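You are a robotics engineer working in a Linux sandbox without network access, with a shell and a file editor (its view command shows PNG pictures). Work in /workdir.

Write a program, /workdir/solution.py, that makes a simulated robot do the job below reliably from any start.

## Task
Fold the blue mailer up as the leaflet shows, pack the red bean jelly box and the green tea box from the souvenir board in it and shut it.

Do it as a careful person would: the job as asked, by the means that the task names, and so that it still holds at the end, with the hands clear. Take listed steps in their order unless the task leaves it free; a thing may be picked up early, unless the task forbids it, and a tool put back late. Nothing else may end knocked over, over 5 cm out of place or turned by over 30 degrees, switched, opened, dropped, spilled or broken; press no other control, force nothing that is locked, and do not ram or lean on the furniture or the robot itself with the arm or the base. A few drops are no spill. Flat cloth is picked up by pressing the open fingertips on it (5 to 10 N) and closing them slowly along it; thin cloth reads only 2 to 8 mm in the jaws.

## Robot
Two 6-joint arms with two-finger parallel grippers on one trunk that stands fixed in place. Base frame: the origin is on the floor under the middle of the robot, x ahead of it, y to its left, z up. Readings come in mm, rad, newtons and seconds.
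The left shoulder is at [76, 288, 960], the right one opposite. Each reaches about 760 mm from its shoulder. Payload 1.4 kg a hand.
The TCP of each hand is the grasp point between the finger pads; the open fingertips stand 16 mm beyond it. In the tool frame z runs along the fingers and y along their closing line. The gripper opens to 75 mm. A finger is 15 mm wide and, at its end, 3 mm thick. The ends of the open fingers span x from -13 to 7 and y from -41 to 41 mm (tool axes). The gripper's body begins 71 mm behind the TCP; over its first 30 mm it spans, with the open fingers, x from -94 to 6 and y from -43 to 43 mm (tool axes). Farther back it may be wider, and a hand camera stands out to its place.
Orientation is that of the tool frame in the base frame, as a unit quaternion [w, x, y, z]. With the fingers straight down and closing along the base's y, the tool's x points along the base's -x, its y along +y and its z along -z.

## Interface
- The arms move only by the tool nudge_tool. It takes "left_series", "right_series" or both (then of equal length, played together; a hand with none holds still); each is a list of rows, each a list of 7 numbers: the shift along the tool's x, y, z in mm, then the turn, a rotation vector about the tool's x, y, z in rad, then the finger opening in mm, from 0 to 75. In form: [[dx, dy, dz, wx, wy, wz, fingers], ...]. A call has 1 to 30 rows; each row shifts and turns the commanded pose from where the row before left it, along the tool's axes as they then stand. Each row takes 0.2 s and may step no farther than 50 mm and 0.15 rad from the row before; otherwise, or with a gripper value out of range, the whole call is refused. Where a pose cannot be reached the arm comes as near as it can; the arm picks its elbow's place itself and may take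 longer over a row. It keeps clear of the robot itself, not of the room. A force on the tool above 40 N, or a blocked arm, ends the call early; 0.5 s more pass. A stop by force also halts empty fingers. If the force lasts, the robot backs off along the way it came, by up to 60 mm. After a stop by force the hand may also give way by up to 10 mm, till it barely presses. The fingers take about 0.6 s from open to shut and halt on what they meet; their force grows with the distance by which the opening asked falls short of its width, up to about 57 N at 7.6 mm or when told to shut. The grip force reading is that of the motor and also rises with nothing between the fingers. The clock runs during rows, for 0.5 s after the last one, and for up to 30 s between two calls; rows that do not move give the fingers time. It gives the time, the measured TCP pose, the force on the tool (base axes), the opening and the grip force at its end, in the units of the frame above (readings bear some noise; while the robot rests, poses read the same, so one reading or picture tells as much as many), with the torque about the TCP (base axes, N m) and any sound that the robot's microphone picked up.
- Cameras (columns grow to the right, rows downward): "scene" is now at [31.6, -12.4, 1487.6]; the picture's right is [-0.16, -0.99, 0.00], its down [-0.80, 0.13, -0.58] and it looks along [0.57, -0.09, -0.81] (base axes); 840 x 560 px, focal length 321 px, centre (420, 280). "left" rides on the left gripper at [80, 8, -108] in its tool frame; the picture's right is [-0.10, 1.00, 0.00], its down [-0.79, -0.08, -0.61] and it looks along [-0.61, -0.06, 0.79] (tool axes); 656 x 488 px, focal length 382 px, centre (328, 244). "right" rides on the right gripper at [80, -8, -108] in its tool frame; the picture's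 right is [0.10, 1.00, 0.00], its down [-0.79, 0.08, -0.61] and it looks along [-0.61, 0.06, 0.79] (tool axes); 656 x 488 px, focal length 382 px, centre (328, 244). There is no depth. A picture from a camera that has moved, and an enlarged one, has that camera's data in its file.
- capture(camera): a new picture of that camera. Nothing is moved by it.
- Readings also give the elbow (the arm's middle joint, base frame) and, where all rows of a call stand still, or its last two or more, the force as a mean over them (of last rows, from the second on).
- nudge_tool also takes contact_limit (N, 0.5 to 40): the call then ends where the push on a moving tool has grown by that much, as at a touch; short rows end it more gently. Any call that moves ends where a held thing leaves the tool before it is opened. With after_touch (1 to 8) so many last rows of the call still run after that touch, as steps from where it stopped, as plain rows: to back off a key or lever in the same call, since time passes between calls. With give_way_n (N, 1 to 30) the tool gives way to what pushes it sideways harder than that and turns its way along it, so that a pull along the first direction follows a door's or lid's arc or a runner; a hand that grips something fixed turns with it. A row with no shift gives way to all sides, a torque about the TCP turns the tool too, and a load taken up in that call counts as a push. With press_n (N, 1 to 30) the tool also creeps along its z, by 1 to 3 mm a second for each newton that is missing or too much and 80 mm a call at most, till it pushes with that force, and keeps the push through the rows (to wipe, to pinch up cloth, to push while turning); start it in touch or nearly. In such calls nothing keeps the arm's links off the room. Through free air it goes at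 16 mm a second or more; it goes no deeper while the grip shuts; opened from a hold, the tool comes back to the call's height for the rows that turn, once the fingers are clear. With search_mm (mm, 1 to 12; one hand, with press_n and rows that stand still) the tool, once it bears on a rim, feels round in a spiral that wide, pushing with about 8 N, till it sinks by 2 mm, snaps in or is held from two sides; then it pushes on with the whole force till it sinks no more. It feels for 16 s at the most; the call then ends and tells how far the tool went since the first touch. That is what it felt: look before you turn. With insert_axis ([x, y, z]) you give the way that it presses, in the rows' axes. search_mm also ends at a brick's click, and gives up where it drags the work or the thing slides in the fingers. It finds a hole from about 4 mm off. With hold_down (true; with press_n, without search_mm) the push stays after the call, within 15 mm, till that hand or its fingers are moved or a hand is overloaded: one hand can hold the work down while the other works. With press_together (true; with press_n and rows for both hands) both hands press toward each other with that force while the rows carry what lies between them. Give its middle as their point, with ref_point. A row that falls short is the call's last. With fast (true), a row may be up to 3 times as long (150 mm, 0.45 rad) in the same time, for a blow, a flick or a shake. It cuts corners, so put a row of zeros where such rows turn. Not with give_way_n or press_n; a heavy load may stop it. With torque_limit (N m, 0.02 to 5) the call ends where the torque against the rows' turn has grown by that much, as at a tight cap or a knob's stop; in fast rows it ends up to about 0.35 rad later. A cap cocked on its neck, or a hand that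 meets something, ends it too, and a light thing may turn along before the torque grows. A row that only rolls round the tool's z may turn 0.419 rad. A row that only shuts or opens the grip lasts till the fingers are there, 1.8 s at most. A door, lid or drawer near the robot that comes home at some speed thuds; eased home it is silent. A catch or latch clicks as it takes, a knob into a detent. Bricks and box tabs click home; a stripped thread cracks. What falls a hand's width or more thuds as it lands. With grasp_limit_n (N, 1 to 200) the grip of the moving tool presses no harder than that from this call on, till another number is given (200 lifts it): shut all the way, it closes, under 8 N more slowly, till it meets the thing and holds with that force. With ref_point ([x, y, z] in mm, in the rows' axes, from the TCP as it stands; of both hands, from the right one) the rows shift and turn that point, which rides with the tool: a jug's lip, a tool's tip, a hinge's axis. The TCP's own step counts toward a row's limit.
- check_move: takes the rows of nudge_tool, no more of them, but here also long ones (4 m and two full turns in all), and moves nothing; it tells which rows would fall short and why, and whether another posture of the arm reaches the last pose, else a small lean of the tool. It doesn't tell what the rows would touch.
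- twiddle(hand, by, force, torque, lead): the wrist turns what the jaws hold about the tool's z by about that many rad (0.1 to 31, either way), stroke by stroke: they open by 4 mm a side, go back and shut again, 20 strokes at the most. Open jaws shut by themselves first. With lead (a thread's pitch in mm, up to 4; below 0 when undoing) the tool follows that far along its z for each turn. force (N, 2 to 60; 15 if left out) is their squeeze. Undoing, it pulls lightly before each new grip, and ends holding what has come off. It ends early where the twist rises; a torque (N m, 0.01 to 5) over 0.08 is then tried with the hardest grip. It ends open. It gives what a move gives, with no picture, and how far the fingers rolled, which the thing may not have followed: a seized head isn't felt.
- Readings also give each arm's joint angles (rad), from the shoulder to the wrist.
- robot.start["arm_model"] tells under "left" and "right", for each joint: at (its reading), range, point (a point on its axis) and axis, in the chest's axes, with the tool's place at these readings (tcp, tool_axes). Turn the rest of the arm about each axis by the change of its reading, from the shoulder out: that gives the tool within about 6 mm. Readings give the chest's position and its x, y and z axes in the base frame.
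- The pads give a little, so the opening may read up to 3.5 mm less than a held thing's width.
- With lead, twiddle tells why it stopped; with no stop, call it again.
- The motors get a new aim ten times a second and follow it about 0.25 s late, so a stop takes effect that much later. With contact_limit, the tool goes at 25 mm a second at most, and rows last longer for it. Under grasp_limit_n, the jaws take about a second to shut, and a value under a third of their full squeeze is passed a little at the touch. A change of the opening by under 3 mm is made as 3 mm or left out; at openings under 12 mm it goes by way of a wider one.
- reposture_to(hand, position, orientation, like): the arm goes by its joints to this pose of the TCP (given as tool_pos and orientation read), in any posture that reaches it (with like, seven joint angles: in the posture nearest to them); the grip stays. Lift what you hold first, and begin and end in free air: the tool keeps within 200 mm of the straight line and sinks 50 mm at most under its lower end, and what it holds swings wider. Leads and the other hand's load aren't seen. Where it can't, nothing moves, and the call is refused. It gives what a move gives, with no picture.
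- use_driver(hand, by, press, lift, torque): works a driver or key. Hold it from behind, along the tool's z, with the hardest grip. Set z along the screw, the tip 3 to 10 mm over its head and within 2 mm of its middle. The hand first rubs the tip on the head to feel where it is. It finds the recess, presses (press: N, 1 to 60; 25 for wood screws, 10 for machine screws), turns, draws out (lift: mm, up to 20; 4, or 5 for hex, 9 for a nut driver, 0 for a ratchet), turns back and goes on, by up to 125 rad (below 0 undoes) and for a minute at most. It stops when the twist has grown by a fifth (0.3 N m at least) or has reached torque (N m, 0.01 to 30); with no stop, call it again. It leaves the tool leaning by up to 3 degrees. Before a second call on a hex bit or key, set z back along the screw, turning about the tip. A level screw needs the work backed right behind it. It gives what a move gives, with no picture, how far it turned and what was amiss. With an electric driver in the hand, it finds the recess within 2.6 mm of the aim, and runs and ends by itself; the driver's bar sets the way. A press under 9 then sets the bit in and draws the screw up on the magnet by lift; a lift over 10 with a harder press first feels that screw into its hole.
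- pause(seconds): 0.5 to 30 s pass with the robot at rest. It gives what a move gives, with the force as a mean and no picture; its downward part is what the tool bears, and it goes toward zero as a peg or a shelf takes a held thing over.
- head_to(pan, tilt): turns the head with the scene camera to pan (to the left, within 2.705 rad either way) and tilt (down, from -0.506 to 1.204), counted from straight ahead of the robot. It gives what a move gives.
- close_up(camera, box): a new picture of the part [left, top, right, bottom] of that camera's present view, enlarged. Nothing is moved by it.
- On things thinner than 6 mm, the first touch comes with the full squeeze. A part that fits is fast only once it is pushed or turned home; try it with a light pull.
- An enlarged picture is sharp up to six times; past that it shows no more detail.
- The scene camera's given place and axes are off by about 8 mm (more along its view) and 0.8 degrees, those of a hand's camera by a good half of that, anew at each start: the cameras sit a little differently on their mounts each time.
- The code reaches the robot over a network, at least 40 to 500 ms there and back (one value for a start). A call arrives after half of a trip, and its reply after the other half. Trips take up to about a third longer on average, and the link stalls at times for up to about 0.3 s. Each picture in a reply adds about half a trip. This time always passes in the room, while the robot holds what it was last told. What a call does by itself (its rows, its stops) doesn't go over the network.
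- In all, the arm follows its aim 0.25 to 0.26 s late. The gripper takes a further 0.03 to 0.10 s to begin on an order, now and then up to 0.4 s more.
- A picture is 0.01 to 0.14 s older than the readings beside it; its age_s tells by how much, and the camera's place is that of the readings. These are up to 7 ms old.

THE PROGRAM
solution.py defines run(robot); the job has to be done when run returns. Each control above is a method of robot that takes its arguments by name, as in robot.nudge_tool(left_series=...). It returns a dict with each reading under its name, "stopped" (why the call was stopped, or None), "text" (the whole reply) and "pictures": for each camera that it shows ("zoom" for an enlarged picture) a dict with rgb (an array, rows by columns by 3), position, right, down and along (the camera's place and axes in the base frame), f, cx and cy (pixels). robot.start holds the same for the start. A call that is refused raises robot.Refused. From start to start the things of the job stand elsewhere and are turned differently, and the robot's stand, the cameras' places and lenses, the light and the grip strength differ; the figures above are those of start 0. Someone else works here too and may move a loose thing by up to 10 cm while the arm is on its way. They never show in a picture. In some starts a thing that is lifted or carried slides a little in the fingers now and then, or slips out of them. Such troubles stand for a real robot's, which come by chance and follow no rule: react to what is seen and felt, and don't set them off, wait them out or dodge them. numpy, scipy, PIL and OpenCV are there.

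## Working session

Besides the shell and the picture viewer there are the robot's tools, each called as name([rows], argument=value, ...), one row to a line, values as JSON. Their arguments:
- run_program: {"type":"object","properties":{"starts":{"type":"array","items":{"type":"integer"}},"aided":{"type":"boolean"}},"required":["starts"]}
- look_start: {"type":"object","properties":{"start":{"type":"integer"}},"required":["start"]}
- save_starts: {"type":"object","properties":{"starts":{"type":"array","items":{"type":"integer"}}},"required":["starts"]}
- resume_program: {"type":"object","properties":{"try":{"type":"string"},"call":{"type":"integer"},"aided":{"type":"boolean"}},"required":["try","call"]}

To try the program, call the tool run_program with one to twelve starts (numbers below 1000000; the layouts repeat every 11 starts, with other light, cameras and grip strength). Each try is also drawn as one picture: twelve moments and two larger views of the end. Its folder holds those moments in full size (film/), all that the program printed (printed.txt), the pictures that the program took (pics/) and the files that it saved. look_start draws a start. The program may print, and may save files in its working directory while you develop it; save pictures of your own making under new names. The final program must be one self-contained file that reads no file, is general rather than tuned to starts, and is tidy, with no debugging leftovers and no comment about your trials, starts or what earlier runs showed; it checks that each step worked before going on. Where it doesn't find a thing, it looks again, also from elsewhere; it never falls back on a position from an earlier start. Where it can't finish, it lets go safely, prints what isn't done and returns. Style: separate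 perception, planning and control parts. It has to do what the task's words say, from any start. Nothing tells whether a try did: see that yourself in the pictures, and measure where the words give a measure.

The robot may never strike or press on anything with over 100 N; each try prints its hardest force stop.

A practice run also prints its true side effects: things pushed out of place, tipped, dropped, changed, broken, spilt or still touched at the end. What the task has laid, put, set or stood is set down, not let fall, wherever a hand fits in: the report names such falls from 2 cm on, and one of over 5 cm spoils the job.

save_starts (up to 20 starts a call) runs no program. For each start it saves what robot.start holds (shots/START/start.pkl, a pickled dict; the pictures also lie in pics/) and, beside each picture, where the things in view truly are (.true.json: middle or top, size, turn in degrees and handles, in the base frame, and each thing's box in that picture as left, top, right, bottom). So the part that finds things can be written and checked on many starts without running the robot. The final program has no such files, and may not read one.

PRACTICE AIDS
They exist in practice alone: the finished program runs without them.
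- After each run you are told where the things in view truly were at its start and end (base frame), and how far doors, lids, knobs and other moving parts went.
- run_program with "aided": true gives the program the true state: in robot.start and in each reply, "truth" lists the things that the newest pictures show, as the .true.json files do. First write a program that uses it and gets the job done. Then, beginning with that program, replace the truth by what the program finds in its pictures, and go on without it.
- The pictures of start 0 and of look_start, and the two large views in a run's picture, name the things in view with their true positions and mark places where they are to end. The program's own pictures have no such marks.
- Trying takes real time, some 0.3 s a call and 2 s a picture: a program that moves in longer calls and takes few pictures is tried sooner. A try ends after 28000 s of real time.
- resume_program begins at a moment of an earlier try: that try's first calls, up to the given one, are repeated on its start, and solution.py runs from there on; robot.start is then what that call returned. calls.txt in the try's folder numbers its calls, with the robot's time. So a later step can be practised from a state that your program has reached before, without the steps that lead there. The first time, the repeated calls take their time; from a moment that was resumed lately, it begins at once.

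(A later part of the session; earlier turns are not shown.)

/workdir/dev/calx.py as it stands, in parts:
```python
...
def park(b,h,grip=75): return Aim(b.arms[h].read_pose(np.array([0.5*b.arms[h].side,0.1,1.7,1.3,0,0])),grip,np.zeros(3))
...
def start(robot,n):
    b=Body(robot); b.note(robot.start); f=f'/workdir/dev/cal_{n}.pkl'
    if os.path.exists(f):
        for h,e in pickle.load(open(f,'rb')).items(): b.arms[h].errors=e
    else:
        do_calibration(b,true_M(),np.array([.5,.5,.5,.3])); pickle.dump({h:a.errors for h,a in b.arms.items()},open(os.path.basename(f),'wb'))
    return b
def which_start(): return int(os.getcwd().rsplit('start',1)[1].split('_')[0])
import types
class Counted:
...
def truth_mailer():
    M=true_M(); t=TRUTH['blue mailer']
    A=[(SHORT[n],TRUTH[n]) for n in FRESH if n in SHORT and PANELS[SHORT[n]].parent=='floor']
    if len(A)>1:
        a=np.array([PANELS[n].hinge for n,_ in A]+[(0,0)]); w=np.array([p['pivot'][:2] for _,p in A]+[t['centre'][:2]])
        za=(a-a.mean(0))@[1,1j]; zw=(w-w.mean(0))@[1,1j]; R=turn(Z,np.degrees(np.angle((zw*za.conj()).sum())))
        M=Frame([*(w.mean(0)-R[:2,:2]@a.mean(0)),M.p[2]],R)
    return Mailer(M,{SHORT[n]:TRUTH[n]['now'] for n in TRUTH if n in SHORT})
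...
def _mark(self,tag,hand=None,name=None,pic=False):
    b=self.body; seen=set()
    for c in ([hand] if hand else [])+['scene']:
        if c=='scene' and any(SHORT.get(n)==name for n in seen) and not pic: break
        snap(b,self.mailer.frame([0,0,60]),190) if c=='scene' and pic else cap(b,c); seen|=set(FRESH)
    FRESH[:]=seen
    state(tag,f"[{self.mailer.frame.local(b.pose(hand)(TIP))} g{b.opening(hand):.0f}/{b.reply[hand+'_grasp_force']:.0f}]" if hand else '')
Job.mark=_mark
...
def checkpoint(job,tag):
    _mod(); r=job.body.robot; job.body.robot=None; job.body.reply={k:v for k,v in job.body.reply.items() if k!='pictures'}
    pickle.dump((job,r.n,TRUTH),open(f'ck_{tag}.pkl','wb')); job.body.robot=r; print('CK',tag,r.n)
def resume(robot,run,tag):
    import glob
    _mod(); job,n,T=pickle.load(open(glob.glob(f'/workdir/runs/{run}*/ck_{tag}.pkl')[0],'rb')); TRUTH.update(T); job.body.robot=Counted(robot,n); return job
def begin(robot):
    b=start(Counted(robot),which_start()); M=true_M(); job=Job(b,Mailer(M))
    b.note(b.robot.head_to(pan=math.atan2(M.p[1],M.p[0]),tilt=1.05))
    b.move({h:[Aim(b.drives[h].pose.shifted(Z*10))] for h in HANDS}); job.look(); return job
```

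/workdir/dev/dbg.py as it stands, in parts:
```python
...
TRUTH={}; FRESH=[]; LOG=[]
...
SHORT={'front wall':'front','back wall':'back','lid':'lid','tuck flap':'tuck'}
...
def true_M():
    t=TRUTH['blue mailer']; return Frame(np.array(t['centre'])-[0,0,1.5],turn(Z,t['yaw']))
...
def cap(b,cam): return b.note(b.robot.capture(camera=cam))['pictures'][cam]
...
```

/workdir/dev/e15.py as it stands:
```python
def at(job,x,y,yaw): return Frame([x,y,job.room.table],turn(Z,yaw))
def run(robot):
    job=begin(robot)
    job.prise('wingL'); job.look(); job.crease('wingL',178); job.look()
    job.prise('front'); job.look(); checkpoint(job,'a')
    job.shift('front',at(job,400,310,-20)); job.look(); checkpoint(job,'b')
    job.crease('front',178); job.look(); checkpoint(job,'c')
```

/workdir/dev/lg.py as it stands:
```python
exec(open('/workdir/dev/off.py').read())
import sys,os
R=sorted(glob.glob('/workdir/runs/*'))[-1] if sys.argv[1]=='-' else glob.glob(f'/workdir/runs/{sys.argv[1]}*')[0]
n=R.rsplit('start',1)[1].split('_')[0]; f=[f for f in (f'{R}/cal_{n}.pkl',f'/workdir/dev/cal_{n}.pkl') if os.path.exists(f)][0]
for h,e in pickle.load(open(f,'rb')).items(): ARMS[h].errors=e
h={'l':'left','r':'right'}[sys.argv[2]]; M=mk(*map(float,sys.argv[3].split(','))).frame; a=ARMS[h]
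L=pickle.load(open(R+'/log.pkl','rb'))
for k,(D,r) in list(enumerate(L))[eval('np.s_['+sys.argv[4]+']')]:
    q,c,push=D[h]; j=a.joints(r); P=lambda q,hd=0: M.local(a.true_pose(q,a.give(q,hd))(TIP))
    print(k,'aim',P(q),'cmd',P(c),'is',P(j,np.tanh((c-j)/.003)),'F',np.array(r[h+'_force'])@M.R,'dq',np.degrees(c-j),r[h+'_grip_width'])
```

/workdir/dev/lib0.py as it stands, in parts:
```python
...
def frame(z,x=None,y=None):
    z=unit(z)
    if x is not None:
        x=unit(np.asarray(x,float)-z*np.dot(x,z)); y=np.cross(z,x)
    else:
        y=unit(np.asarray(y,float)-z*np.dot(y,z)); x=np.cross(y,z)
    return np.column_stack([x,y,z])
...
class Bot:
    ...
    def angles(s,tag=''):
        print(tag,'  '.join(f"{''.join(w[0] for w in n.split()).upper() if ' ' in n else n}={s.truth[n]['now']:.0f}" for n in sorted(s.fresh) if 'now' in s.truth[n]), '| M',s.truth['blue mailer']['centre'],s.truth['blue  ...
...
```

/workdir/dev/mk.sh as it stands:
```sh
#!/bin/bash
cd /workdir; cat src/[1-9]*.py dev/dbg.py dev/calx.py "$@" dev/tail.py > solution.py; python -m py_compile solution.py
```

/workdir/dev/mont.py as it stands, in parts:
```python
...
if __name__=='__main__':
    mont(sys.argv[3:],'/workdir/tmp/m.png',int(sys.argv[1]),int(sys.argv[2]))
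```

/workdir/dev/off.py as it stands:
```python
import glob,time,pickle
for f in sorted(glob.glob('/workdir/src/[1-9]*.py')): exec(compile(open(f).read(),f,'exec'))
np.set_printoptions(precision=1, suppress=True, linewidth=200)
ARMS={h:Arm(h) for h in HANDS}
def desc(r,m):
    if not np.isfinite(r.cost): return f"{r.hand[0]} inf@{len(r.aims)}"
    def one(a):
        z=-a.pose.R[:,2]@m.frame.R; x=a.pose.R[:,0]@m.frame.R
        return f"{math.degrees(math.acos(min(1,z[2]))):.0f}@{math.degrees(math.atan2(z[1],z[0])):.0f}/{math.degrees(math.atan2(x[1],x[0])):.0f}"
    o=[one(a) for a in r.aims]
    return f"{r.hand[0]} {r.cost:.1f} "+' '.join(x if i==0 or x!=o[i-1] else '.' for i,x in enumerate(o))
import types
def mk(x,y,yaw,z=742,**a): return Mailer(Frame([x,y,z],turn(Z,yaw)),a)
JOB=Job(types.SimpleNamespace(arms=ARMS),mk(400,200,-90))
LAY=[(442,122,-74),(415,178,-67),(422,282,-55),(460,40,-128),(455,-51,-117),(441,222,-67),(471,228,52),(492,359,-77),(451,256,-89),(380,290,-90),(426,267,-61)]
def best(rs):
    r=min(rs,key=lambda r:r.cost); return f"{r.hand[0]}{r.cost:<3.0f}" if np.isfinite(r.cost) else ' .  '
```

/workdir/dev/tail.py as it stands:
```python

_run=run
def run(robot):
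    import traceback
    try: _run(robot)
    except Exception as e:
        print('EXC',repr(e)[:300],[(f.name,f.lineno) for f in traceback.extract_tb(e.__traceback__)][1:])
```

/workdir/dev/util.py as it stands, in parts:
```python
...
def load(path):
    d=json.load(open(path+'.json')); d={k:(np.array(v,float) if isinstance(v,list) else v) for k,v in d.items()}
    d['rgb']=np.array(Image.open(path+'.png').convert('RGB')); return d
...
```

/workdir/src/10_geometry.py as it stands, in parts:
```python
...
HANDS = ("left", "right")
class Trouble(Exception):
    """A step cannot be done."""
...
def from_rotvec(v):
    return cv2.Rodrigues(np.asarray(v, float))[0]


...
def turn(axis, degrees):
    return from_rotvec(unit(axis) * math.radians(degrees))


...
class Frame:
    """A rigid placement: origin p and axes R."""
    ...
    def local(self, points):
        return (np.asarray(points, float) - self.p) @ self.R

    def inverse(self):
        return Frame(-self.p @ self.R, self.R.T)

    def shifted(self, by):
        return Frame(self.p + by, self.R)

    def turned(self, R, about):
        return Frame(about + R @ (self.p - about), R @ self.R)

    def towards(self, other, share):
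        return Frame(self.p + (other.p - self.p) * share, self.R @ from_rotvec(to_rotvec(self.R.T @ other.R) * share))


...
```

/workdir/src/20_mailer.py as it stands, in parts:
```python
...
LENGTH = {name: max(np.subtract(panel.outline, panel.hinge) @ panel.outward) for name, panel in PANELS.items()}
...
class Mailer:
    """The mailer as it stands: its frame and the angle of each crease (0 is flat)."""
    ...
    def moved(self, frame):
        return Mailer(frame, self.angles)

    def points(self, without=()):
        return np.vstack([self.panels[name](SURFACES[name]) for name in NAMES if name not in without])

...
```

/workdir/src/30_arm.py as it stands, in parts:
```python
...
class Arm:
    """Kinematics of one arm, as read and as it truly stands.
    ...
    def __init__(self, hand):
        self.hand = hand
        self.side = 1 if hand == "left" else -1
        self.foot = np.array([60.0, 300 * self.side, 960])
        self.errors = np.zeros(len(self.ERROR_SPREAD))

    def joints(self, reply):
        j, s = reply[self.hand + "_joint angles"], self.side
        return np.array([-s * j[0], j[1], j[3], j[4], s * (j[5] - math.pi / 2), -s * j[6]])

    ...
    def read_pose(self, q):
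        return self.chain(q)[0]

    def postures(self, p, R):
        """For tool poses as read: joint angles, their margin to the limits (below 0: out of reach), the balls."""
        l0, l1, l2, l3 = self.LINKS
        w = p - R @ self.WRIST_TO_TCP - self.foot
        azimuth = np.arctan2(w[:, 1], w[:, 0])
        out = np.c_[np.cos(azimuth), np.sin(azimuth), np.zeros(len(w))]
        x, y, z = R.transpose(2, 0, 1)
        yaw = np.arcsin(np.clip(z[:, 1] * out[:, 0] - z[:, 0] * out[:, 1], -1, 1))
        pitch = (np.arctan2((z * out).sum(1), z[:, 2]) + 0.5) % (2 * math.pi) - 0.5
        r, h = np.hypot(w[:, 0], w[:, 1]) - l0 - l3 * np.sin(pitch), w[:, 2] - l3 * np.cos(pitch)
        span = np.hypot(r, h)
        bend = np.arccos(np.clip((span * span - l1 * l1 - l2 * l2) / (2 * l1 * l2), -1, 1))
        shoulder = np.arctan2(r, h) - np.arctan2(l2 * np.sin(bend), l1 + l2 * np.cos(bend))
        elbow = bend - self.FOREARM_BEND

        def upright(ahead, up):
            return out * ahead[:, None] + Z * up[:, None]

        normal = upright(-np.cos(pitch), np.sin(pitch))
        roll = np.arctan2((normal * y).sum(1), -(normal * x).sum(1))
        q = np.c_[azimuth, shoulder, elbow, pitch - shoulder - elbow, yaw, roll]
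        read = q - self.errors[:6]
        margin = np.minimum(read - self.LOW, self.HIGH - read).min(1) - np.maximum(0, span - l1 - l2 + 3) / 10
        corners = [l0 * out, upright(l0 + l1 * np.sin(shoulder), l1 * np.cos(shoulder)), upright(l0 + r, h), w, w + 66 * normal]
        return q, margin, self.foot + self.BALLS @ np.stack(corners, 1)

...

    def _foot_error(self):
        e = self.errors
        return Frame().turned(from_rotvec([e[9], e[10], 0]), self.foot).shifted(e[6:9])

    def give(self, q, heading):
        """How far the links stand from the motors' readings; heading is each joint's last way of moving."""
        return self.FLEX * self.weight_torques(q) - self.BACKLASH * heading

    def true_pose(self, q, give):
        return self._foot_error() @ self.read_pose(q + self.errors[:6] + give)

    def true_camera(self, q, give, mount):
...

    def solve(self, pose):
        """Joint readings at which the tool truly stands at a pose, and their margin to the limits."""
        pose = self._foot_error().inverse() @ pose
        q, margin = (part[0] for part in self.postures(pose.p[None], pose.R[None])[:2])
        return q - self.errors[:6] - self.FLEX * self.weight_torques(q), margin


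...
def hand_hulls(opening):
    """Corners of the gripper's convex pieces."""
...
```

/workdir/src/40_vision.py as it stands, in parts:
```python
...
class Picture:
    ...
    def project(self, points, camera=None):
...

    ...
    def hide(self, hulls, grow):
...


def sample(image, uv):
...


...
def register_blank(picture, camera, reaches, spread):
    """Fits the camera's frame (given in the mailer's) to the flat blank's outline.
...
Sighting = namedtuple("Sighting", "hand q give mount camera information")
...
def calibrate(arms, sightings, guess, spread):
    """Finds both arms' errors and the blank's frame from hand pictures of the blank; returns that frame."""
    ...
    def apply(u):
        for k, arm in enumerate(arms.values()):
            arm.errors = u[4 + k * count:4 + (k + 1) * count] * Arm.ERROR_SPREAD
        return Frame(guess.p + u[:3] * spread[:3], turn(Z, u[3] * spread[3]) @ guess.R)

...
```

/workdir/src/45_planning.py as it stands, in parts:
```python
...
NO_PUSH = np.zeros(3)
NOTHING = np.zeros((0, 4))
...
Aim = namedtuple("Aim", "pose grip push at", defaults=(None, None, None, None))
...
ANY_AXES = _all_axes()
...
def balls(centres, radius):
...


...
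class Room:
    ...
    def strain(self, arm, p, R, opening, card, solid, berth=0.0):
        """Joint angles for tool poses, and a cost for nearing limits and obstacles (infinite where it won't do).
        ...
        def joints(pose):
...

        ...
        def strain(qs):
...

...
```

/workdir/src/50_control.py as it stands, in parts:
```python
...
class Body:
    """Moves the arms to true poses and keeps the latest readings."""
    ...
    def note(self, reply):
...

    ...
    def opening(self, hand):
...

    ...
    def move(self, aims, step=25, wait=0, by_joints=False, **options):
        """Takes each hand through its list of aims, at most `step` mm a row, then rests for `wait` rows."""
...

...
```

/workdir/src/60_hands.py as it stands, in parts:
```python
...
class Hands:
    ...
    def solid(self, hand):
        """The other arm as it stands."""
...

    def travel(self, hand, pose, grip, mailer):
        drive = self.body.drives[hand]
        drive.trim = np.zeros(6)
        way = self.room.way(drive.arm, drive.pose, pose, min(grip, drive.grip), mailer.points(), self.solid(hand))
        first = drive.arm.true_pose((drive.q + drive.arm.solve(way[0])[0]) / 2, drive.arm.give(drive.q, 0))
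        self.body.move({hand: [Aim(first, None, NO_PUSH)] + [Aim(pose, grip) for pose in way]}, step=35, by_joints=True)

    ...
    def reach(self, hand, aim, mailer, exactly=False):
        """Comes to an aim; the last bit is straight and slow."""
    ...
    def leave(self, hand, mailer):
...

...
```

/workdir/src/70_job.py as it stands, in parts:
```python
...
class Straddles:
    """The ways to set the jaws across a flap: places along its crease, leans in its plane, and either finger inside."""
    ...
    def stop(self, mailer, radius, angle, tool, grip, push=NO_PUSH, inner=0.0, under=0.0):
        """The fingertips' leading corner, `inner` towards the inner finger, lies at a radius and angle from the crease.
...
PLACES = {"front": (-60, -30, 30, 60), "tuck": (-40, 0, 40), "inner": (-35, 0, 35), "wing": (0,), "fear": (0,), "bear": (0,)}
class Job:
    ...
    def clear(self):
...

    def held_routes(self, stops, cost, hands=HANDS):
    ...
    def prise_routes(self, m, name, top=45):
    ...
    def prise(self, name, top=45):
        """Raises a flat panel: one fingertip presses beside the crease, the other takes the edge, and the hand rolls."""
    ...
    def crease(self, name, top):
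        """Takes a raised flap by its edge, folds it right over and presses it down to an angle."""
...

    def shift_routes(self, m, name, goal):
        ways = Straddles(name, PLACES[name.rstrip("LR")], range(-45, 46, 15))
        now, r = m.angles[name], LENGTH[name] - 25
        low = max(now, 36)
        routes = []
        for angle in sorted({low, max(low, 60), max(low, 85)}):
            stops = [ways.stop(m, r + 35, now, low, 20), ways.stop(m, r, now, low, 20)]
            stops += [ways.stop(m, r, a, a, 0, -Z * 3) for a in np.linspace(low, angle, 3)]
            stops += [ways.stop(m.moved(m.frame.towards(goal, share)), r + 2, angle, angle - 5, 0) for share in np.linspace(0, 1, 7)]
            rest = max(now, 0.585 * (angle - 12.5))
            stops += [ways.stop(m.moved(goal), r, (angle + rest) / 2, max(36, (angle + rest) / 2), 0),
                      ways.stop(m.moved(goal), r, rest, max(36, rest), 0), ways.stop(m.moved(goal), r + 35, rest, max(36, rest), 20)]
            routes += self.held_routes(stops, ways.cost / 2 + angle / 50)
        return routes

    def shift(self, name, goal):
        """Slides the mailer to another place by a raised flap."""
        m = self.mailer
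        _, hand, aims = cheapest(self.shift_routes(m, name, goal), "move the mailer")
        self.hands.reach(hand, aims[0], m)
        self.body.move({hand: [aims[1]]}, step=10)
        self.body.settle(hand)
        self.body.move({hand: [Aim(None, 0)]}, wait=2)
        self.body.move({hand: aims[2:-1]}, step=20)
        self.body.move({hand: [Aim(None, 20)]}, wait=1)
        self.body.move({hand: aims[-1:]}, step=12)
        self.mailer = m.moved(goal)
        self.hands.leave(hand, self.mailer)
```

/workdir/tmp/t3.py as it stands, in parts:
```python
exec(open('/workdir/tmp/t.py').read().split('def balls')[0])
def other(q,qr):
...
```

```bash
cd /workdir && cat > src/65_eyes.py <<'E'
class Eyes:
    """Takes pictures, each with its camera where it truly stands and the robot's own parts masked."""

    def __init__(self, body):
        self.body = body

    def hand_picture(self, hand):
        body = self.body
        picture = Picture(body.note(body.robot.capture(camera=hand))["pictures"][hand])
        w, x, y, z = body.reply[hand + "_orientation"]
        read = Frame(body.reply[hand + "_tool_pos"], Rotation.from_quat([x, y, z, w]).as_matrix())
        picture.mount = read.inverse() @ picture.camera
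        picture.camera = body.arms[hand].true_camera(body.joints(hand), body.give(hand), picture.mount)
        picture.hide([body.pose(hand)(hull) for hull in hand_hulls(body.opening(hand))[:9]], 10)
        return picture


def survey_poses(arm, room, mailer, solid, count=10):
    """Postures, as unlike as can be, in which a hand's camera sees the flat blank."""
    rng = np.random.default_rng(1)
    R = ANY_AXES[rng.integers(len(ANY_AXES), size=40000)]
    p = mailer.frame(rng.uniform([-220, -150, 70], [220, 170, 180], (len(R), 3)))
    eye, gaze = p + R @ [80, 0, -108], R @ [-0.35, 0, 0.93]
    seen = mailer.frame.local(eye + gaze * (room.table - eye[:, 2:]) / np.minimum(gaze[:, 2:], -0.01))
    good = (gaze[:, 2] < -0.5) & (np.abs(seen[:, 0]) < 120) & (np.abs(seen[:, 1] - 20) < 90)
    q, cost = room.strain(arm, p[good], R[good], 75, mailer.points(), solid, 45)
    q = q[(cost < 1.5) & (q[:, 2] < 2.45)]
    if len(q) < count:
        raise Trouble("the %s hand cannot look at the mailer" % arm.hand)
    chosen = [q[np.argmin(np.linalg.norm(q[:, 4:], axis=1))]]
    while len(chosen) < count:
        chosen.append(q[np.argmax(np.linalg.norm((q[:, None] - chosen) * [2, 2, 2, 1, 1, 0.6], axis=2).min(1))])
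    tour = [chosen.pop(0)]
    while chosen:
        tour.append(chosen.pop(int(np.argmin(np.abs(np.array(chosen) - tour[-1]).max(1)))))
    return [arm.read_pose(q) for q in tour]


def survey(eyes, hands, mailer, spread):
    """Calibrates both arms on the flat blank; returns the blank as the arms find it."""
    body, guess, sightings = eyes.body, mailer.frame, []
    for hand in sorted(HANDS, key=lambda hand: np.linalg.norm(body.arms[hand].foot - guess.p)):
        for pose in survey_poses(body.arms[hand], hands.room, mailer, hands.solid(hand)):
            if body.arms[hand].solve(pose)[1] < 0.07:
                continue
            hands.travel(hand, pose, 75, mailer)
            picture = eyes.hand_picture(hand)
            camera, information, share = register_blank(picture, mailer.frame.inverse() @ picture.camera,
                                                        (50, 40, 30, 20, 12, 8, 5, 3, 3), np.array([8.0, 15]))
            if share > 0.5:
                sightings.append(Sighting(hand, body.joints(hand), body.give(hand), picture.mount, camera, information))
                mailer = Mailer(calibrate(body.arms, sightings, guess, spread))
        if sum(sighting.hand == hand for sighting in sightings) < 4:
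            raise Trouble("the %s hand's camera did not find the mailer" % hand)
        hands.park(hand, mailer)
    return mailer


E
python - <<'E'
p='dev/calx.py'; s=open(p).read()
s=s[s.index('def which_start'):]
s=s[:s.index('def begin(')]+'''def at(job,x,y,yaw): return Frame([x,y,job.room.table],turn(Z,yaw))
def begin(robot):
    b=Body(Counted(robot)); b.note(robot.start); M=true_M(); job=Job(b,Mailer(M)); f=f'/workdir/dev/cal_{which_start()}.pkl'
    job.room.things=np.vstack([balls(np.array(TRUTH[n]['centre'])+np.outer([-25,0,25],turn(Z,TRUTH[n]['yaw'])@X),20) for n in ('red bean jelly box','green tea box') if n in TRUTH]+[NOTHING])
    if os.path.exists(f):
        for h,e in pickle.load(open(f,'rb')).items(): b.arms[h].errors=e
    b.note(b.robot.head_to(pan=math.atan2(M.p[1],M.p[0]),tilt=1.05))
    b.move({h:[Aim(b.drives[h].pose.shifted(Z*10))] for h in HANDS}); job.look()
    if not os.path.exists(f):
        survey(Eyes(b),job.hands,job.mailer,np.array([.5,.5,.5,.3])); pickle.dump({h:a.errors for h,a in b.arms.items()},open(os.path.basename(f),'wb')); checkpoint(job,'cal')
    return job
'''
open(p,'w').write(s)
E
sed -i '/^def at(/d' dev/e15.py; dev/mk.sh dev/e15.py
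```

```text
(no output)
```

run_program(starts=[9], aided=true)

```text
start 9: the program ran to its end; ended at 68 s after 38 calls; force stops 0; side effects: none; picture: runs/032_start9/film.png
truly, at the start (base frame, mm): blue mailer middle [380.0, 290.0, 748.0], turned -90.0 degrees; red bean jelly box middle [583.0, -46.0, 763.0], turned 47.0 degrees; blue mailer inside top [384.0, 290.0, 749.0], turned -90.0 degrees; green tea box middle [511.0, 20.0, 763.0], turned 47.0 degrees; blue mailer left outer wall middle [380.0, 416.0, 748.0], turned to -0.0 degrees (shut 90.0, open 0.0); blue mailer left front ear middle [293.0, 405.0, 748.0], turned to -0.0 degrees (shut 90.0, open 0.0); blue mailer left wall top middle [381.0, 452.0, 748.0], turned to 0.0 degrees (shut 90.0, open 0.0); blue mailer left inner wall middle [381.0, 487.0, 748.0], turned to 0.0 degrees (shut 90.0, open 0.0); blue mailer front wall middle [291.0, 290.0, 748.0], turned to 0.0 degrees (shut 90.0, open 0.0); blue mailer left back ear middle [468.0, 404.0, 748.0], turned to 0.0 degrees (shut 90.0, open 0.0); blue mailer back wall middle [469.0, 289.0, 748.0], turned to -0.0 degrees (shut 90.0, open 0.0); blue mailer left lid wing middle [557.0, 395.0, 748.0], turned to 0.0 degrees (shut 90.0, open 0.0); blue mailer right front ear middle [292.0, 175.0, 748.0], turned to -0.0 degrees (shut 90.0, open 0.0); blue mailer right outer wall middle [379.0, 164.0, 748.0], turned to -0.0 degrees (shut 90.0, open 0.0); blue mailer lid middle [556.0, 289.0, 748.0], turned to -0.0 degrees (shut 90.0, open 0.0); blue mailer right back ear middle [467.0, 174.0, 748.0], turned to 0.0 degrees (shut 90.0, open 0.0)
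truly, at the end (base frame, mm): blue mailer middle [380.0, 290.0, 748.0], turned -90.0 degrees; red bean jelly box middle [583.0, -46.0, 763.0], turned 47.0 degrees; blue mailer inside top [384.0, 290.0, 749.0], turned -90.0 degrees; green tea box middle [511.0, 20.0, 763.0], turned 47.0 degrees; blue mailer front wall middle [291.0, 290.0, 748.0], turned to 0.0 degrees (shut 90.0, open 0.0); blue mailer left front ear middle [293.0, 405.0, 748.0], turned to -0.0 degrees (shut 90.0, open 0.0); blue mailer left outer wall middle [380.0, 416.0, 748.0], turned to -0.0 degrees (shut 90.0, open 0.0); blue mailer right front ear middle [292.0, 175.0, 748.0], turned to -0.0 degrees (shut 90.0, open 0.0); blue mailer left wall top middle [381.0, 452.0, 748.0], turned to 0.0 degrees (shut 90.0, open 0.0); blue mailer back wall middle [469.0, 289.0, 748.0], turned to -0.0 degrees (shut 90.0, open 0.0); blue mailer right outer wall middle [379.0, 164.0, 748.0], turned to -0.0 degrees (shut 90.0, open 0.0); blue mailer left back ear middle [468.0, 404.0, 748.0], turned to 0.0 degrees (shut 90.0, open 0.0); blue mailer left inner wall middle [381.0, 487.0, 748.0], turned to 0.0 degrees (shut 90.0, open 0.0); blue mailer right wall top middle [379.0, 128.0, 748.0], turned to 0.0 degrees (shut 90.0, open 0.0); blue mailer right back ear middle [467.0, 174.0, 748.0], turned to 0.0 degrees (shut 90.0, open 0.0); blue mailer right inner wall middle [379.0, 93.0, 748.0], turned to 0.0 degrees (shut 90.0, open 0.0)
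truly, parts that move: blue mailer left outer wall turns from 90 (shut) to 0 (open) degrees: -0 at the start, -0 to -0 on the way, -0 at the end; blue mailer left front ear turns from 90 (shut) to 0 (open) degrees: -0 at the start, -0 to -0 on the way, -0 at the end; blue mailer left wall top turns from 90 (shut) to 0 (open) degrees: 0 at the start, 0 to 0 on the way, 0 at the end; blue mailer left inner wall turns from 90 (shut) to 0 (open) degrees: 0 at the start, 0 to 0 on the way, 0 at the end; blue mailer front wall turns from 90 (shut) to 0 (open) degrees: 0 at the start, 0 to 0 on the way, 0 at the end; blue mailer left back ear turns from 90 (shut) to 0 (open) degrees: 0 at the start, 0 to 0 on the way, 0 at the end; blue mailer back wall turns from 90 (shut) to 0 (open) degrees: -0 at the start, -0 to -0 on the way, -0 at the end; blue mailer left lid wing turns from 90 (shut) to 0 (open) degrees: 0 at the start, 0 to 0 on the way, 0 at the end
LOOK  x=380 y=290 yaw=-90
EXC Trouble("a pose is out of the right arm's reach") [('run', 1157), ('begin', 1154), ('survey', 920), ('travel', 852), ('move', 817), ('_track', 783), ('_solve', 770)]
```

```bash
cd /workdir && python - <<'E'
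p='src/30_arm.py'; s=open(p).read()
s=s.replace('''        self.errors = np.zeros(len(self.ERROR_SPREAD))
''','''        self.set_errors(np.zeros(len(self.ERROR_SPREAD)))

    def set_errors(self, errors):
        self.errors = errors
        self.misplaced = Frame().turned(from_rotvec([errors[9], errors[10], 0]), self.foot).shifted(errors[6:9])
''')
s=s.replace('''"""For tool poses as read: joint angles, their''','''"""For true tool poses: joint readings, their''')
s=s.replace('''        w = p - R @ self.WRIST_TO_TCP - self.foot
''','''        R = self.misplaced.R.T @ R
        w = self.misplaced.local(p) - R @ self.WRIST_TO_TCP - self.foot
''')
s=s.replace('''yaw, roll]
        read = q - self.errors[:6]
        margin = np.minimum(read - self.LOW, self.HIGH - read).min(1) - np.maximum(0, span - l1 - l2 + 3) / 10
''','''yaw, roll] - self.errors[:6]
        margin = np.minimum(np.minimum(q - self.LOW, self.HIGH - q).min(1), (l1 + l2 - 2 - span) / 60)
''')
s=s.replace("self.foot + self.BALLS @ np.stack(corners, 1)","self.misplaced(self.foot + self.BALLS @ np.stack(corners, 1))")
i=s.index('    def _foot_error'); j=s.index('    def give(')
s=s[:i]+s[j:]
s=s.replace('''    def true_pose(self, q, give):
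        return self._foot_error() @''','''    def true_pose(self, q, give=0):
        return self.misplaced @''')
s=s.replace('''        pose = self._foot_error().inverse() @ pose
''','').replace("return q - self.errors[:6] - self.FLEX","return q - self.FLEX")
open(p,'w').write(s)
for p in ('src/45_planning.py','src/65_eyes.py','src/60_hands.py'):
    s=open(p).read().replace('arm.read_pose(','arm.true_pose('); open(p,'w').write(s)
p='src/40_vision.py'; s=open(p).read().replace("arm.errors = u[4 + k * count:4 + (k + 1) * count] * Arm.ERROR_SPREAD","arm.set_errors(u[4 + k * count:4 + (k + 1) * count] * Arm.ERROR_SPREAD)"); open(p,'w').write(s)
for p in ('dev/calx.py','dev/lg.py'):
    s=open(p).read().replace('[h].errors=e','[h].set_errors(e)'); open(p,'w').write(s)
E
cat > dev/mock.py <<'E'
# kinematic dry run: python dev/mock.py dev/eN.py start...
import sys,os,time,glob,json,pickle,traceback
ARGS=sys.argv[1:]
for f in sorted(glob.glob('/workdir/src/[1-9]*.py'))+['/workdir/dev/dbg.py','/workdir/dev/calx.py',os.path.abspath(ARGS[0])]: exec(compile(open(f).read(),f,'exec'))
os.chdir('/workdir/tmp'); Body.note=_note
class Mock:
    class Refused(Exception): pass
    def __init__(s,n):
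        s.start={k:v for k,v in pickle.load(open(f'/workdir/shots/{n}/start.pkl','rb')).items() if k!='pictures'}; s.r=dict(s.start); s.arms={h:Arm(h) for h in HANDS}; s.t=0; s.n=0
        for t in json.load(open(f'/workdir/shots/{n}/pics/000_scene.true.json'))['things']: TRUTH[t['name'].replace('blue mailer ','')]=t
    def nudge_tool(s,**k):
        s.n+=1; s.t+=0.7+0.2*max(len(k.get(h+'_series',[])) for h in HANDS); s.r=dict(s.r,stopped=None)
        for h,a in s.arms.items():
            P=a.read_pose(a.joints(s.r))
            for r in k.get(h+'_series',[]):
                assert np.linalg.norm(r[:3])<=50 and np.linalg.norm(r[3:6])<=.15 and 0<=r[6]<=75,r
                P=P@Frame(r[:3],from_rotvec(r[3:6])); q,m,_=a.postures(P.p[None],P.R[None]); q=q[0]; z=a.side
                if m[0]<-0.02: print('  MOCK command beyond limit',h,s.n,m,q)
                s.r[h+'_joint angles']=[-z*q[0],q[1],0,q[2],q[3],z*q[4]+math.pi/2,-z*q[5]]; s.r[h+'_grip_width']=max(r[6],2)
        return s.r
    def head_to(s,**k): return s.r
def begin(robot):
    job=Job(Body(robot),Mailer(true_M())); job.room.things=truth_things(); job.clear(); return job
Job.mark=lambda s,*a,**k:None; Job.look=lambda s:s.clear(); checkpoint=lambda *a:None; snap=cap=lambda *a,**k:None
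_ch=cheapest
def cheapest(routes,what):
    r=_ch(routes,what); print(f'[{what}: {r.hand[0]}{r.cost:.0f}]',end=' '); return r
for n in ARGS[1:]:
    r=Mock(int(n)); t=time.time(); print('start',n,end=' ')
    try: run(r); print('ok',end=' ')
    except Exception as e: print('EXC',repr(e)[:200],[(f.name,f.lineno) for f in traceback.extract_tb(e.__traceback__)][1:])
    print(f'{r.n} calls {r.t:.0f}s cpu {time.time()-t:.0f}')
E
python - <<'E'
p='/workdir/dev/calx.py'; s=open(p).read()
i=s.index('    job.room.things=np.vstack'); j=s.index('\n',i)
line=s[i:j].split('=',1)[1]
s=s[:i]+'    job.room.things=truth_things()'+s[j:]+'def truth_things(): return '+line+'\n'
open(p,'w').write(s)
E
python dev/mock.py dev/e15.py 9 1; dev/mk.sh dev/e15.py
```

```text
start 9 [raise the wingL: l1] [fold the wingL: l6] [raise the front: l2] EXC Trouble('no way was found to move the mailer') [('run', 5), ('shift', 125), ('cheapest', 27), ('cheapest', 7)]
45 calls 92s cpu 1
start 1 [raise the wingL: l6] [fold the wingL: l6] [raise the front: l1] EXC Trouble('no way was found to move the mailer') [('run', 5), ('shift', 125), ('cheapest', 27), ('cheapest', 7)]
45 calls 94s cpu 1
```

```bash
cd /workdir && cat > dev/e15.py <<'E'
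def run(robot):
    job=begin(robot)
    job.prise('wingL'); job.look(); job.crease('wingL',178); job.look()
    job.prise('wingR'); job.look(); job.crease('wingR',178); job.look()
    job.prise('innerR'); job.look(); checkpoint(job,'a')
    job.shift('innerR',at(job,420,230,0)); job.look(); checkpoint(job,'b')
    job.prise('tuck'); job.look(); job.crease('tuck',178); job.look(); checkpoint(job,'c')
    job.prise('front'); job.look(); job.crease('front',178); job.look(); checkpoint(job,'d')
E
python dev/mock.py dev/e15.py 9; dev/mk.sh dev/e15.py
```

```text
start 9 [raise the wingL: l1] [fold the wingL: l6] [raise the wingR: l2] EXC Trouble('no way was found to fold the wingR') [('run', 4), ('crease', 88), ('cheapest', 27), ('cheapest', 7)]
45 calls 93s cpu 1
```

```bash
cd /workdir && cat > dev/e15.py <<'E'
def run(robot):
    job=begin(robot)
    job.prise('wingL'); job.look(); job.crease('wingL',178); job.look()
    job.prise('innerL'); job.look(); checkpoint(job,'a')
    job.shift('innerL',at(job,480,270,15)); job.look(); checkpoint(job,'b')
    job.prise('tuck'); job.look(); job.crease('tuck',178); job.look(); checkpoint(job,'c')
    job.prise('front'); job.look(); job.crease('front',178); job.look(); checkpoint(job,'d')
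E
python dev/mock.py dev/e15.py 9 1; dev/mk.sh dev/e15.py
```

```text
start 9 [raise the wingL: l1] [fold the wingL: l6] [raise the innerL: l0] EXC Trouble('no way was found to move the mailer') [('run', 5), ('shift', 125), ('cheapest', 27), ('cheapest', 7)]
45 calls 90s cpu 1
start 1 [raise the wingL: l6] [fold the wingL: l6] [raise the innerL: l0] EXC Trouble('no way was found to move the mailer') [('run', 5), ('shift', 125), ('cheapest', 27), ('cheapest', 7)]
45 calls 90s cpu 1
```

```bash
cd /workdir && cat > tmp/a.py <<'E'
exec(open('/workdir/dev/off.py').read())
import json
T=[]
for n in range(11):
    s=pickle.load(open(f'shots/{n}/start.pkl','rb')); pic=Picture(s['pictures']['scene'])
    z=[t for t in json.load(open(f'shots/{n}/pics/000_scene.true.json'))['things'] if t['name']=='blue mailer'][0]['centre'][2]
    xs=np.arange(1000,100,-3.5); ys=np.arange(800,-560,-3.5); G=np.stack([*np.meshgrid(xs,ys,indexing='ij'),np.full((len(xs),len(ys)),z)],-1)
    im=np.ascontiguousarray(sample(s['pictures']['scene']['rgb'],pic.project(G))[...,::-1])
    for x in range(200,1000,200):
        for y in range(-400,800,200): cv2.circle(im,(int((800-y)/3.5),int((1000-x)/3.5)),2,(0,0,255) if (x,y)!=(400,200) else (0,255,255),-1)
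    cv2.putText(im,str(n),(5,20),0,.7,(0,255,0),2); T.append(im)
T.append(T[0]*0)
cv2.imwrite('tmp/m.png',np.vstack([np.hstack(T[i:i+4]) for i in (0,4,8)]))
E
python tmp/a.py
```

```text
(no output)
```

View /workdir/tmp/m.png

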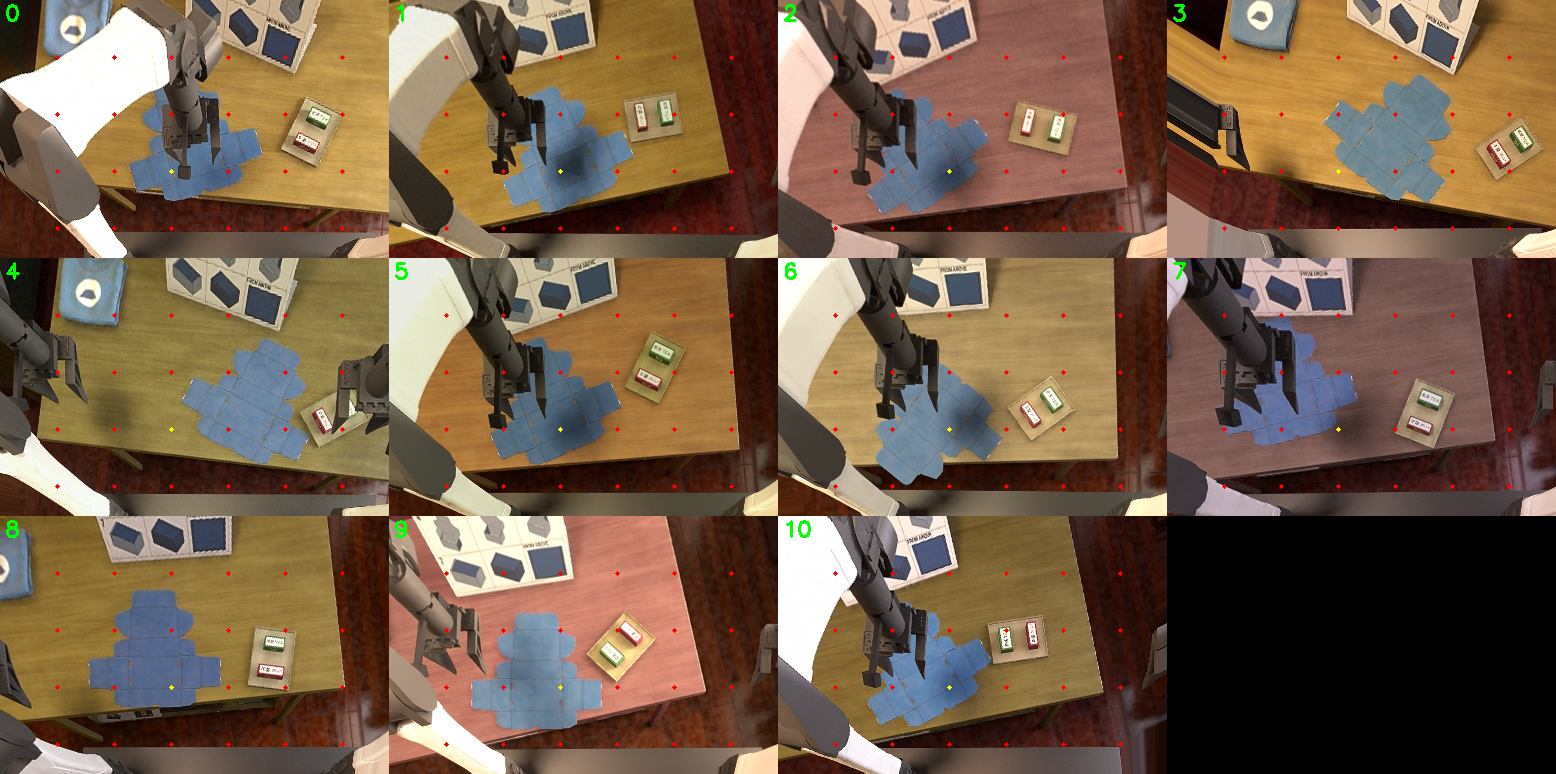

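```bash
cd /workdir && python - <<'E'
p='src/70_job.py'; s=open(p).read()
i=s.index('    def shift_routes'); j=s.index('    def shift(')
s=s[:i]+'''    def shift_routes(self, m, name, goal):
        ways = Straddles(name, PLACES[name.rstrip("LR")], range(-45, 46, 15))
        now, r = m.angles[name], LENGTH[name] - 20
        routes = []
        for low, angle in sorted({(max(now, a), max(now, b)) for a, b in ((40, 40), (40, 85), (52, 85))}):
            stops = [ways.stop(m, r + 30, now, low, 25), ways.stop(m, r, now, low, 25)]
            stops += [ways.stop(m, r, a, a, 0, -Z * 2) for a in np.linspace(low, angle, 3)]
            stops += [ways.stop(m.moved(m.frame.towards(goal, share)), r, angle, angle, 0, -Z) for share in np.linspace(0, 1, 7)]
            rest = max(now, 0.585 * (angle - 12.5))
            stops += [ways.stop(m.moved(goal), r, rest + 12, max(40, rest + 12), 0),
                      ways.stop(m.moved(goal), r + 30, rest, max(40, rest + 12), 25)]
            routes += self.held_routes(stops, ways.cost / 2 + low / 20)
        return routes

'''+s[j:]
s=s.replace("self.body.move({hand: [Aim(None, 20)]}, wait=1)","self.body.move({hand: [Aim(None, 25)]}, wait=1)")
open(p,'w').write(s)
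E
cat > tmp/a.py <<'E'
exec(open('/workdir/dev/off.py').read())
for k,L in enumerate(LAY):
    print(k,best(JOB.prise_routes(mk(*L),'front')),best(JOB.prise_routes(mk(*L),'front',35)),[f"{r.cost:.0f}" if np.isfinite(r.cost) else f"@{len(r.aims)}" for r in JOB.shift_routes(mk(*L,front=18),'front',mk(470,270,10).frame)])
E
python tmp/a.py
```

```text
0 l5   l0   ['@100', '@11', '@100', '@8', '5', '@8']
1 l1   l0   ['@100', '@11', '@100', '@7', '@100', '@7']
2 l1   l0   ['@13', '@11', '@100', '@4', '5', '@4']
3 r1   r1   ['@101', '@10', '3', '@9', '4', '@9']
4 r1   r0   ['53', '@11', '4', '@9', '3', '@9']
5 l4   l0   ['@13', '@11', '@100', '@6', '5', '@6']
6 l0   l0   ['@0', '8', '@0', '8', '@0', '7']
7  .   l8   ['@100', '@9', '@100', '@4', '4', '@3']
8  .   l2   ['@10', '@10', '@12', '@7', '19', '@7']
9 l2   l0   ['@9', '@10', '@10', '@7', '@10', '@7']
10 l2   l0   ['@13', '@10', '@100', '@6', '5', '@6']
```

```bash
cd /workdir && cat > dev/e15.py <<'E'
def run(robot):
    job=begin(robot)
    job.prise('wingL'); job.look(); job.crease('wingL',178); job.look()
    job.prise('front'); job.look(); checkpoint(job,'a')
    job.shift('front',at(job,470,270,10)); job.look(); checkpoint(job,'b')
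    job.prise('tuck'); job.look(); job.crease('tuck',178); job.look(); checkpoint(job,'c')
    job.crease('front',178); job.look(); checkpoint(job,'d')
E
python dev/mock.py dev/e15.py 10; dev/mk.sh dev/e15.py
```

```text
start 10 [raise the wingL: l5] [fold the wingL: l6] [raise the front: l2] [move the mailer: l5] [raise the tuck: l0] [fold the tuck: l5] [fold the front: l6] ok 104 calls 211s cpu 2
```

run_program(starts=[10], aided=true)

```text
start 10: the program ran to its end; ended at 241 s after 111 calls; force stops 1, the hardest at 50 N; side effects: none; picture: runs/033_start10/film.png
truly, at the start (base frame, mm): blue mailer middle [426.0, 267.0, 747.0], turned -61.0 degrees; red bean jelly box middle [577.0, -98.0, 762.0], turned 8.0 degrees; blue mailer inside top [430.0, 269.0, 748.0], turned -61.0 degrees; green tea box middle [564.0, -5.0, 761.0], turned 8.0 degrees; blue mailer front wall middle [349.0, 224.0, 747.0], turned to 0.0 degrees (shut 90.0, open 0.0); blue mailer left front ear middle [294.0, 325.0, 747.0], turned to -0.0 degrees (shut 90.0, open 0.0); blue mailer left outer wall middle [365.0, 377.0, 747.0], turned to -0.0 degrees (shut 90.0, open 0.0); blue mailer right front ear middle [406.0, 124.0, 747.0], turned to -0.0 degrees (shut 90.0, open 0.0); blue mailer left wall top middle [347.0, 409.0, 747.0], turned to 0.0 degrees (shut 90.0, open 0.0); blue mailer left inner wall middle [330.0, 439.0, 747.0], turned to 0.0 degrees (shut 90.0, open 0.0); blue mailer right outer wall middle [488.0, 157.0, 747.0], turned to -0.0 degrees (shut 90.0, open 0.0); blue mailer back wall middle [504.0, 311.0, 747.0], turned to -0.0 degrees (shut 90.0, open 0.0); blue mailer left back ear middle [447.0, 411.0, 747.0], turned to 0.0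 degrees (shut 90.0, open 0.0); blue mailer right wall top middle [505.0, 126.0, 747.0], turned to 0.0 degrees (shut 90.0, open 0.0); blue mailer right back ear middle [559.0, 210.0, 747.0], turned to 0.0 degrees (shut 90.0, open 0.0); blue mailer right inner wall middle [523.0, 95.0, 747.0], turned to 0.0 degrees (shut 90.0, open 0.0)
truly, at the end (base frame, mm): blue mailer middle [424.0, 276.0, 747.0], turned -52.0 degrees; red bean jelly box middle [579.0, -102.0, 762.0], turned 10.0 degrees; blue mailer inside top [427.0, 278.0, 749.0], turned -52.0 degrees; green tea box middle [563.0, -10.0, 761.0], turned 10.0 degrees; blue mailer right front ear middle [425.0, 131.0, 750.0], turned to 0.5 degrees (shut 90.0, open 0.0); blue mailer front wall middle [354.0, 221.0, 750.0], turned to 5.4 degrees (shut 90.0, open 0.0); blue mailer right outer wall middle [501.0, 176.0, 747.0], turned to 0.0 degrees (shut 90.0, open 0.0); blue mailer right wall top middle [523.0, 147.0, 747.0], turned to 0.5 degrees (shut 90.0, open 0.0); blue mailer left front ear middle [284.0, 313.0, 750.0], turned to 0.0 degrees (shut 90.0, open 0.0); blue mailer right inner wall middle [544.0, 119.0, 748.0], turned to 0.4 degrees (shut 90.0, open 0.0); blue mailer left outer wall middle [347.0, 375.0, 747.0], turned to 0.1 degrees (shut 90.0, open 0.0); blue mailer right back ear middle [564.0, 238.0, 747.0], turned to 0.1 degrees (shut 90.0, open 0.0); blue mailer back wall middle [494.0, 330.0, 747.0], turned to -0.2 degrees (shut 90.0, open 0.0); souvenir board middle [571.0, -54.0, 750.0], turned 10.0 degrees; blue mailer right lid wing middle [629.0, 299.0, 747.0], turned to 0.7 degrees (shut 90.0, open 0.0); blue mailer lid middle [564.0, 383.0, 747.0], turned to -0.0 degrees (shut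 90.0, open 0.0)
truly, parts that move: blue mailer front wall turns from 90 (shut) to 0 (open) degrees: 0 at the start, 0 to 6.6 on the way, 5.4 at the end; blue mailer left front ear turns from 90 (shut) to 0 (open) degrees: -0 at the start, -0 to -0 on the way, 0 at the end; blue mailer left outer wall turns from 90 (shut) to 0 (open) degrees: -0 at the start, -0 to 0.2 on the way, 0.1 at the end; blue mailer right front ear turns from 90 (shut) to 0 (open) degrees: -0 at the start, -0 to 0.5 on the way, 0.5 at the end; blue mailer left wall top turns from 90 (shut) to 0 (open) degrees: 0 at the start, -0.2 to 0 on the way, -0.2 at the end; blue mailer left inner wall turns from 90 (shut) to 0 (open) degrees: 0 at the start, -0.2 to 0 on the way, -0.1 at the end; blue mailer right outer wall turns from 90 (shut) to 0 (open) degrees: -0 at the start, -0 to 0.8 on the way, 0 at the end; blue mailer back wall turns from 90 (shut) to 0 (open) degrees: -0 at the start, -0.2 to -0 on the way, -0.2 at the end
LOOK  x=426 y=267 yaw=-61
CK cal 48
grip [[-113.   188.8   -3.3] g57/14] 
roll [[-99.8 191.1  19.3] g52/10] wingL=50
LOOK  wingL=23 x=427 y=257 yaw=-60
pinch [[-121.2  192.8   27.9] g2/56] wingL=32 x=424 y=259
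turned [[-47.3 193.5  39. ] g2/56] wingL=130 x=429 y=257
press [[-44.6 194.2  36. ] g2/9] wingL=135
press [[-34.9 194.   24.3] g6/12] wingL=151
press [[-29.4 193.8   9.7] g9/6] wingL=172
press [[-40.8 192.5  19.6] g8/5] wingL=163 x=426 y=262
a move ended early: stopped in row 3 (left hand): the held thing left the tool; the commanded pose is now the measured one
press [[-51.4 193.7  39.1] g0/2] wingL=144 y=264 yaw=-58
press [[-71.2 194.5  50.5] g0/2] wingL=128 y=269 yaw=-56
press [[-88.9 196.5  52.1] g0/2] wingL=124 x=429 y=276 yaw=-53
LOOK  wingL=97 x=429 y=276 yaw=-53
grip [[-56.6 -87.3  -0.3] g69/14] 
roll [[-58.6 -73.7   4.4] g0/2] front=6 x=418 y=272
LOOK  front=5 wingL=97 x=424 y=276 yaw=-52
CK a 108
EXC Trouble('a move ended early: stopped in row 4 (left hand): the force on the tool passed its limit at 50 N (the readings are from after the stop); the commanded pose is now the measured one') [('run', 1159), ('shift', 1057), ('move', 817), ('_play', 812)]
```

```bash
cd /workdir && cp runs/033_start10/cal_10.pkl dev/ && cat > dev/e16.py <<'E'
def prise_log(self,name,press,inward,limit,top=40):
    m=self.mailer; b=self.body
    _,hand,aims=cheapest(self.prise_routes(m,name,top),name)
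    axis,out,_=m.crease(name).R.T; first=aims[0]; outer=first.at*[1,-1,1]; sg=np.sign(first.at[1])
    def rep(tag,pic=False):
        cap(b,hand); C=truth_mailer().crease(name); C.p[2]=self.room.table; g=b.opening(hand); T=b.pose(hand)
        print(tag,'in',C.local(T([first.at[0],sg*g/2,16]))[1:],'out',C.local(T([first.at[0],-sg*g/2,16]))[1:],g,b.reply[hand+'_grasp_force'],'F',np.array(b.reply[hand+'_force'])@C.R,[TRUTH[n]['now'] for n in FRESH if SHORT.get(n)==name])
        if pic: b.note(b.robot.close_up(camera=hand,box=[190,150,470,250]))
    tipped=first.pose.turned(turn(axis,-3),first.pose(outer))
    self.hands.reach(hand,Aim(tipped.shifted(out*2),first.grip,-Z*2,outer),m,exactly=True); rep('down')
    P=first.pose.shifted(-out*2); push=-Z*press-out*inward
    b.move({hand:[Aim(tipped.shifted(-out*3),None,-Z*2-out*2),Aim(P,None,-Z*2,first.at),Aim(None,None,-Z*press)]},step=3,wait=1); rep('press')
    b.move({hand:[Aim(None,LENGTH[name]+2,push)]},wait=1,grasp_limit_n=limit); rep('g1')
    b.move({hand:[Aim(None,0)]},wait=2); rep('g2',1)
    for t in (4,8,12,16,20,24,32,42):
        b.move({hand:[Aim(P.turned(turn(axis,t),P(first.at)))]},step=8); rep(t,t%8==0)
        if b.opening(hand)<50: break
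    last=b.drives[hand].pose
    b.move({hand:[Aim(last,75,NO_PUSH),Aim(last.shifted(Z*5-last.R[:,2]*10))]},step=8,grasp_limit_n=200); self.hands.leave(hand,m); self.look()
def run(robot):
    job=resume(robot,'033','cal'); job.look()
    prise_log(job,'front',28,5,12)
    if job.mailer.angles['front']<12: prise_log(job,'front',28,5,12)
E
dev/mk.sh dev/e16.py; sed -n 46,50p runs/033_start10/calls.txt | cut -c1-150
```

```text
46 100.9 s nudge_tool
47 101.3 s capture
48 108.8 s nudge_tool
49 111.9 s nudge_tool
50 113.3 s nudge_tool
```

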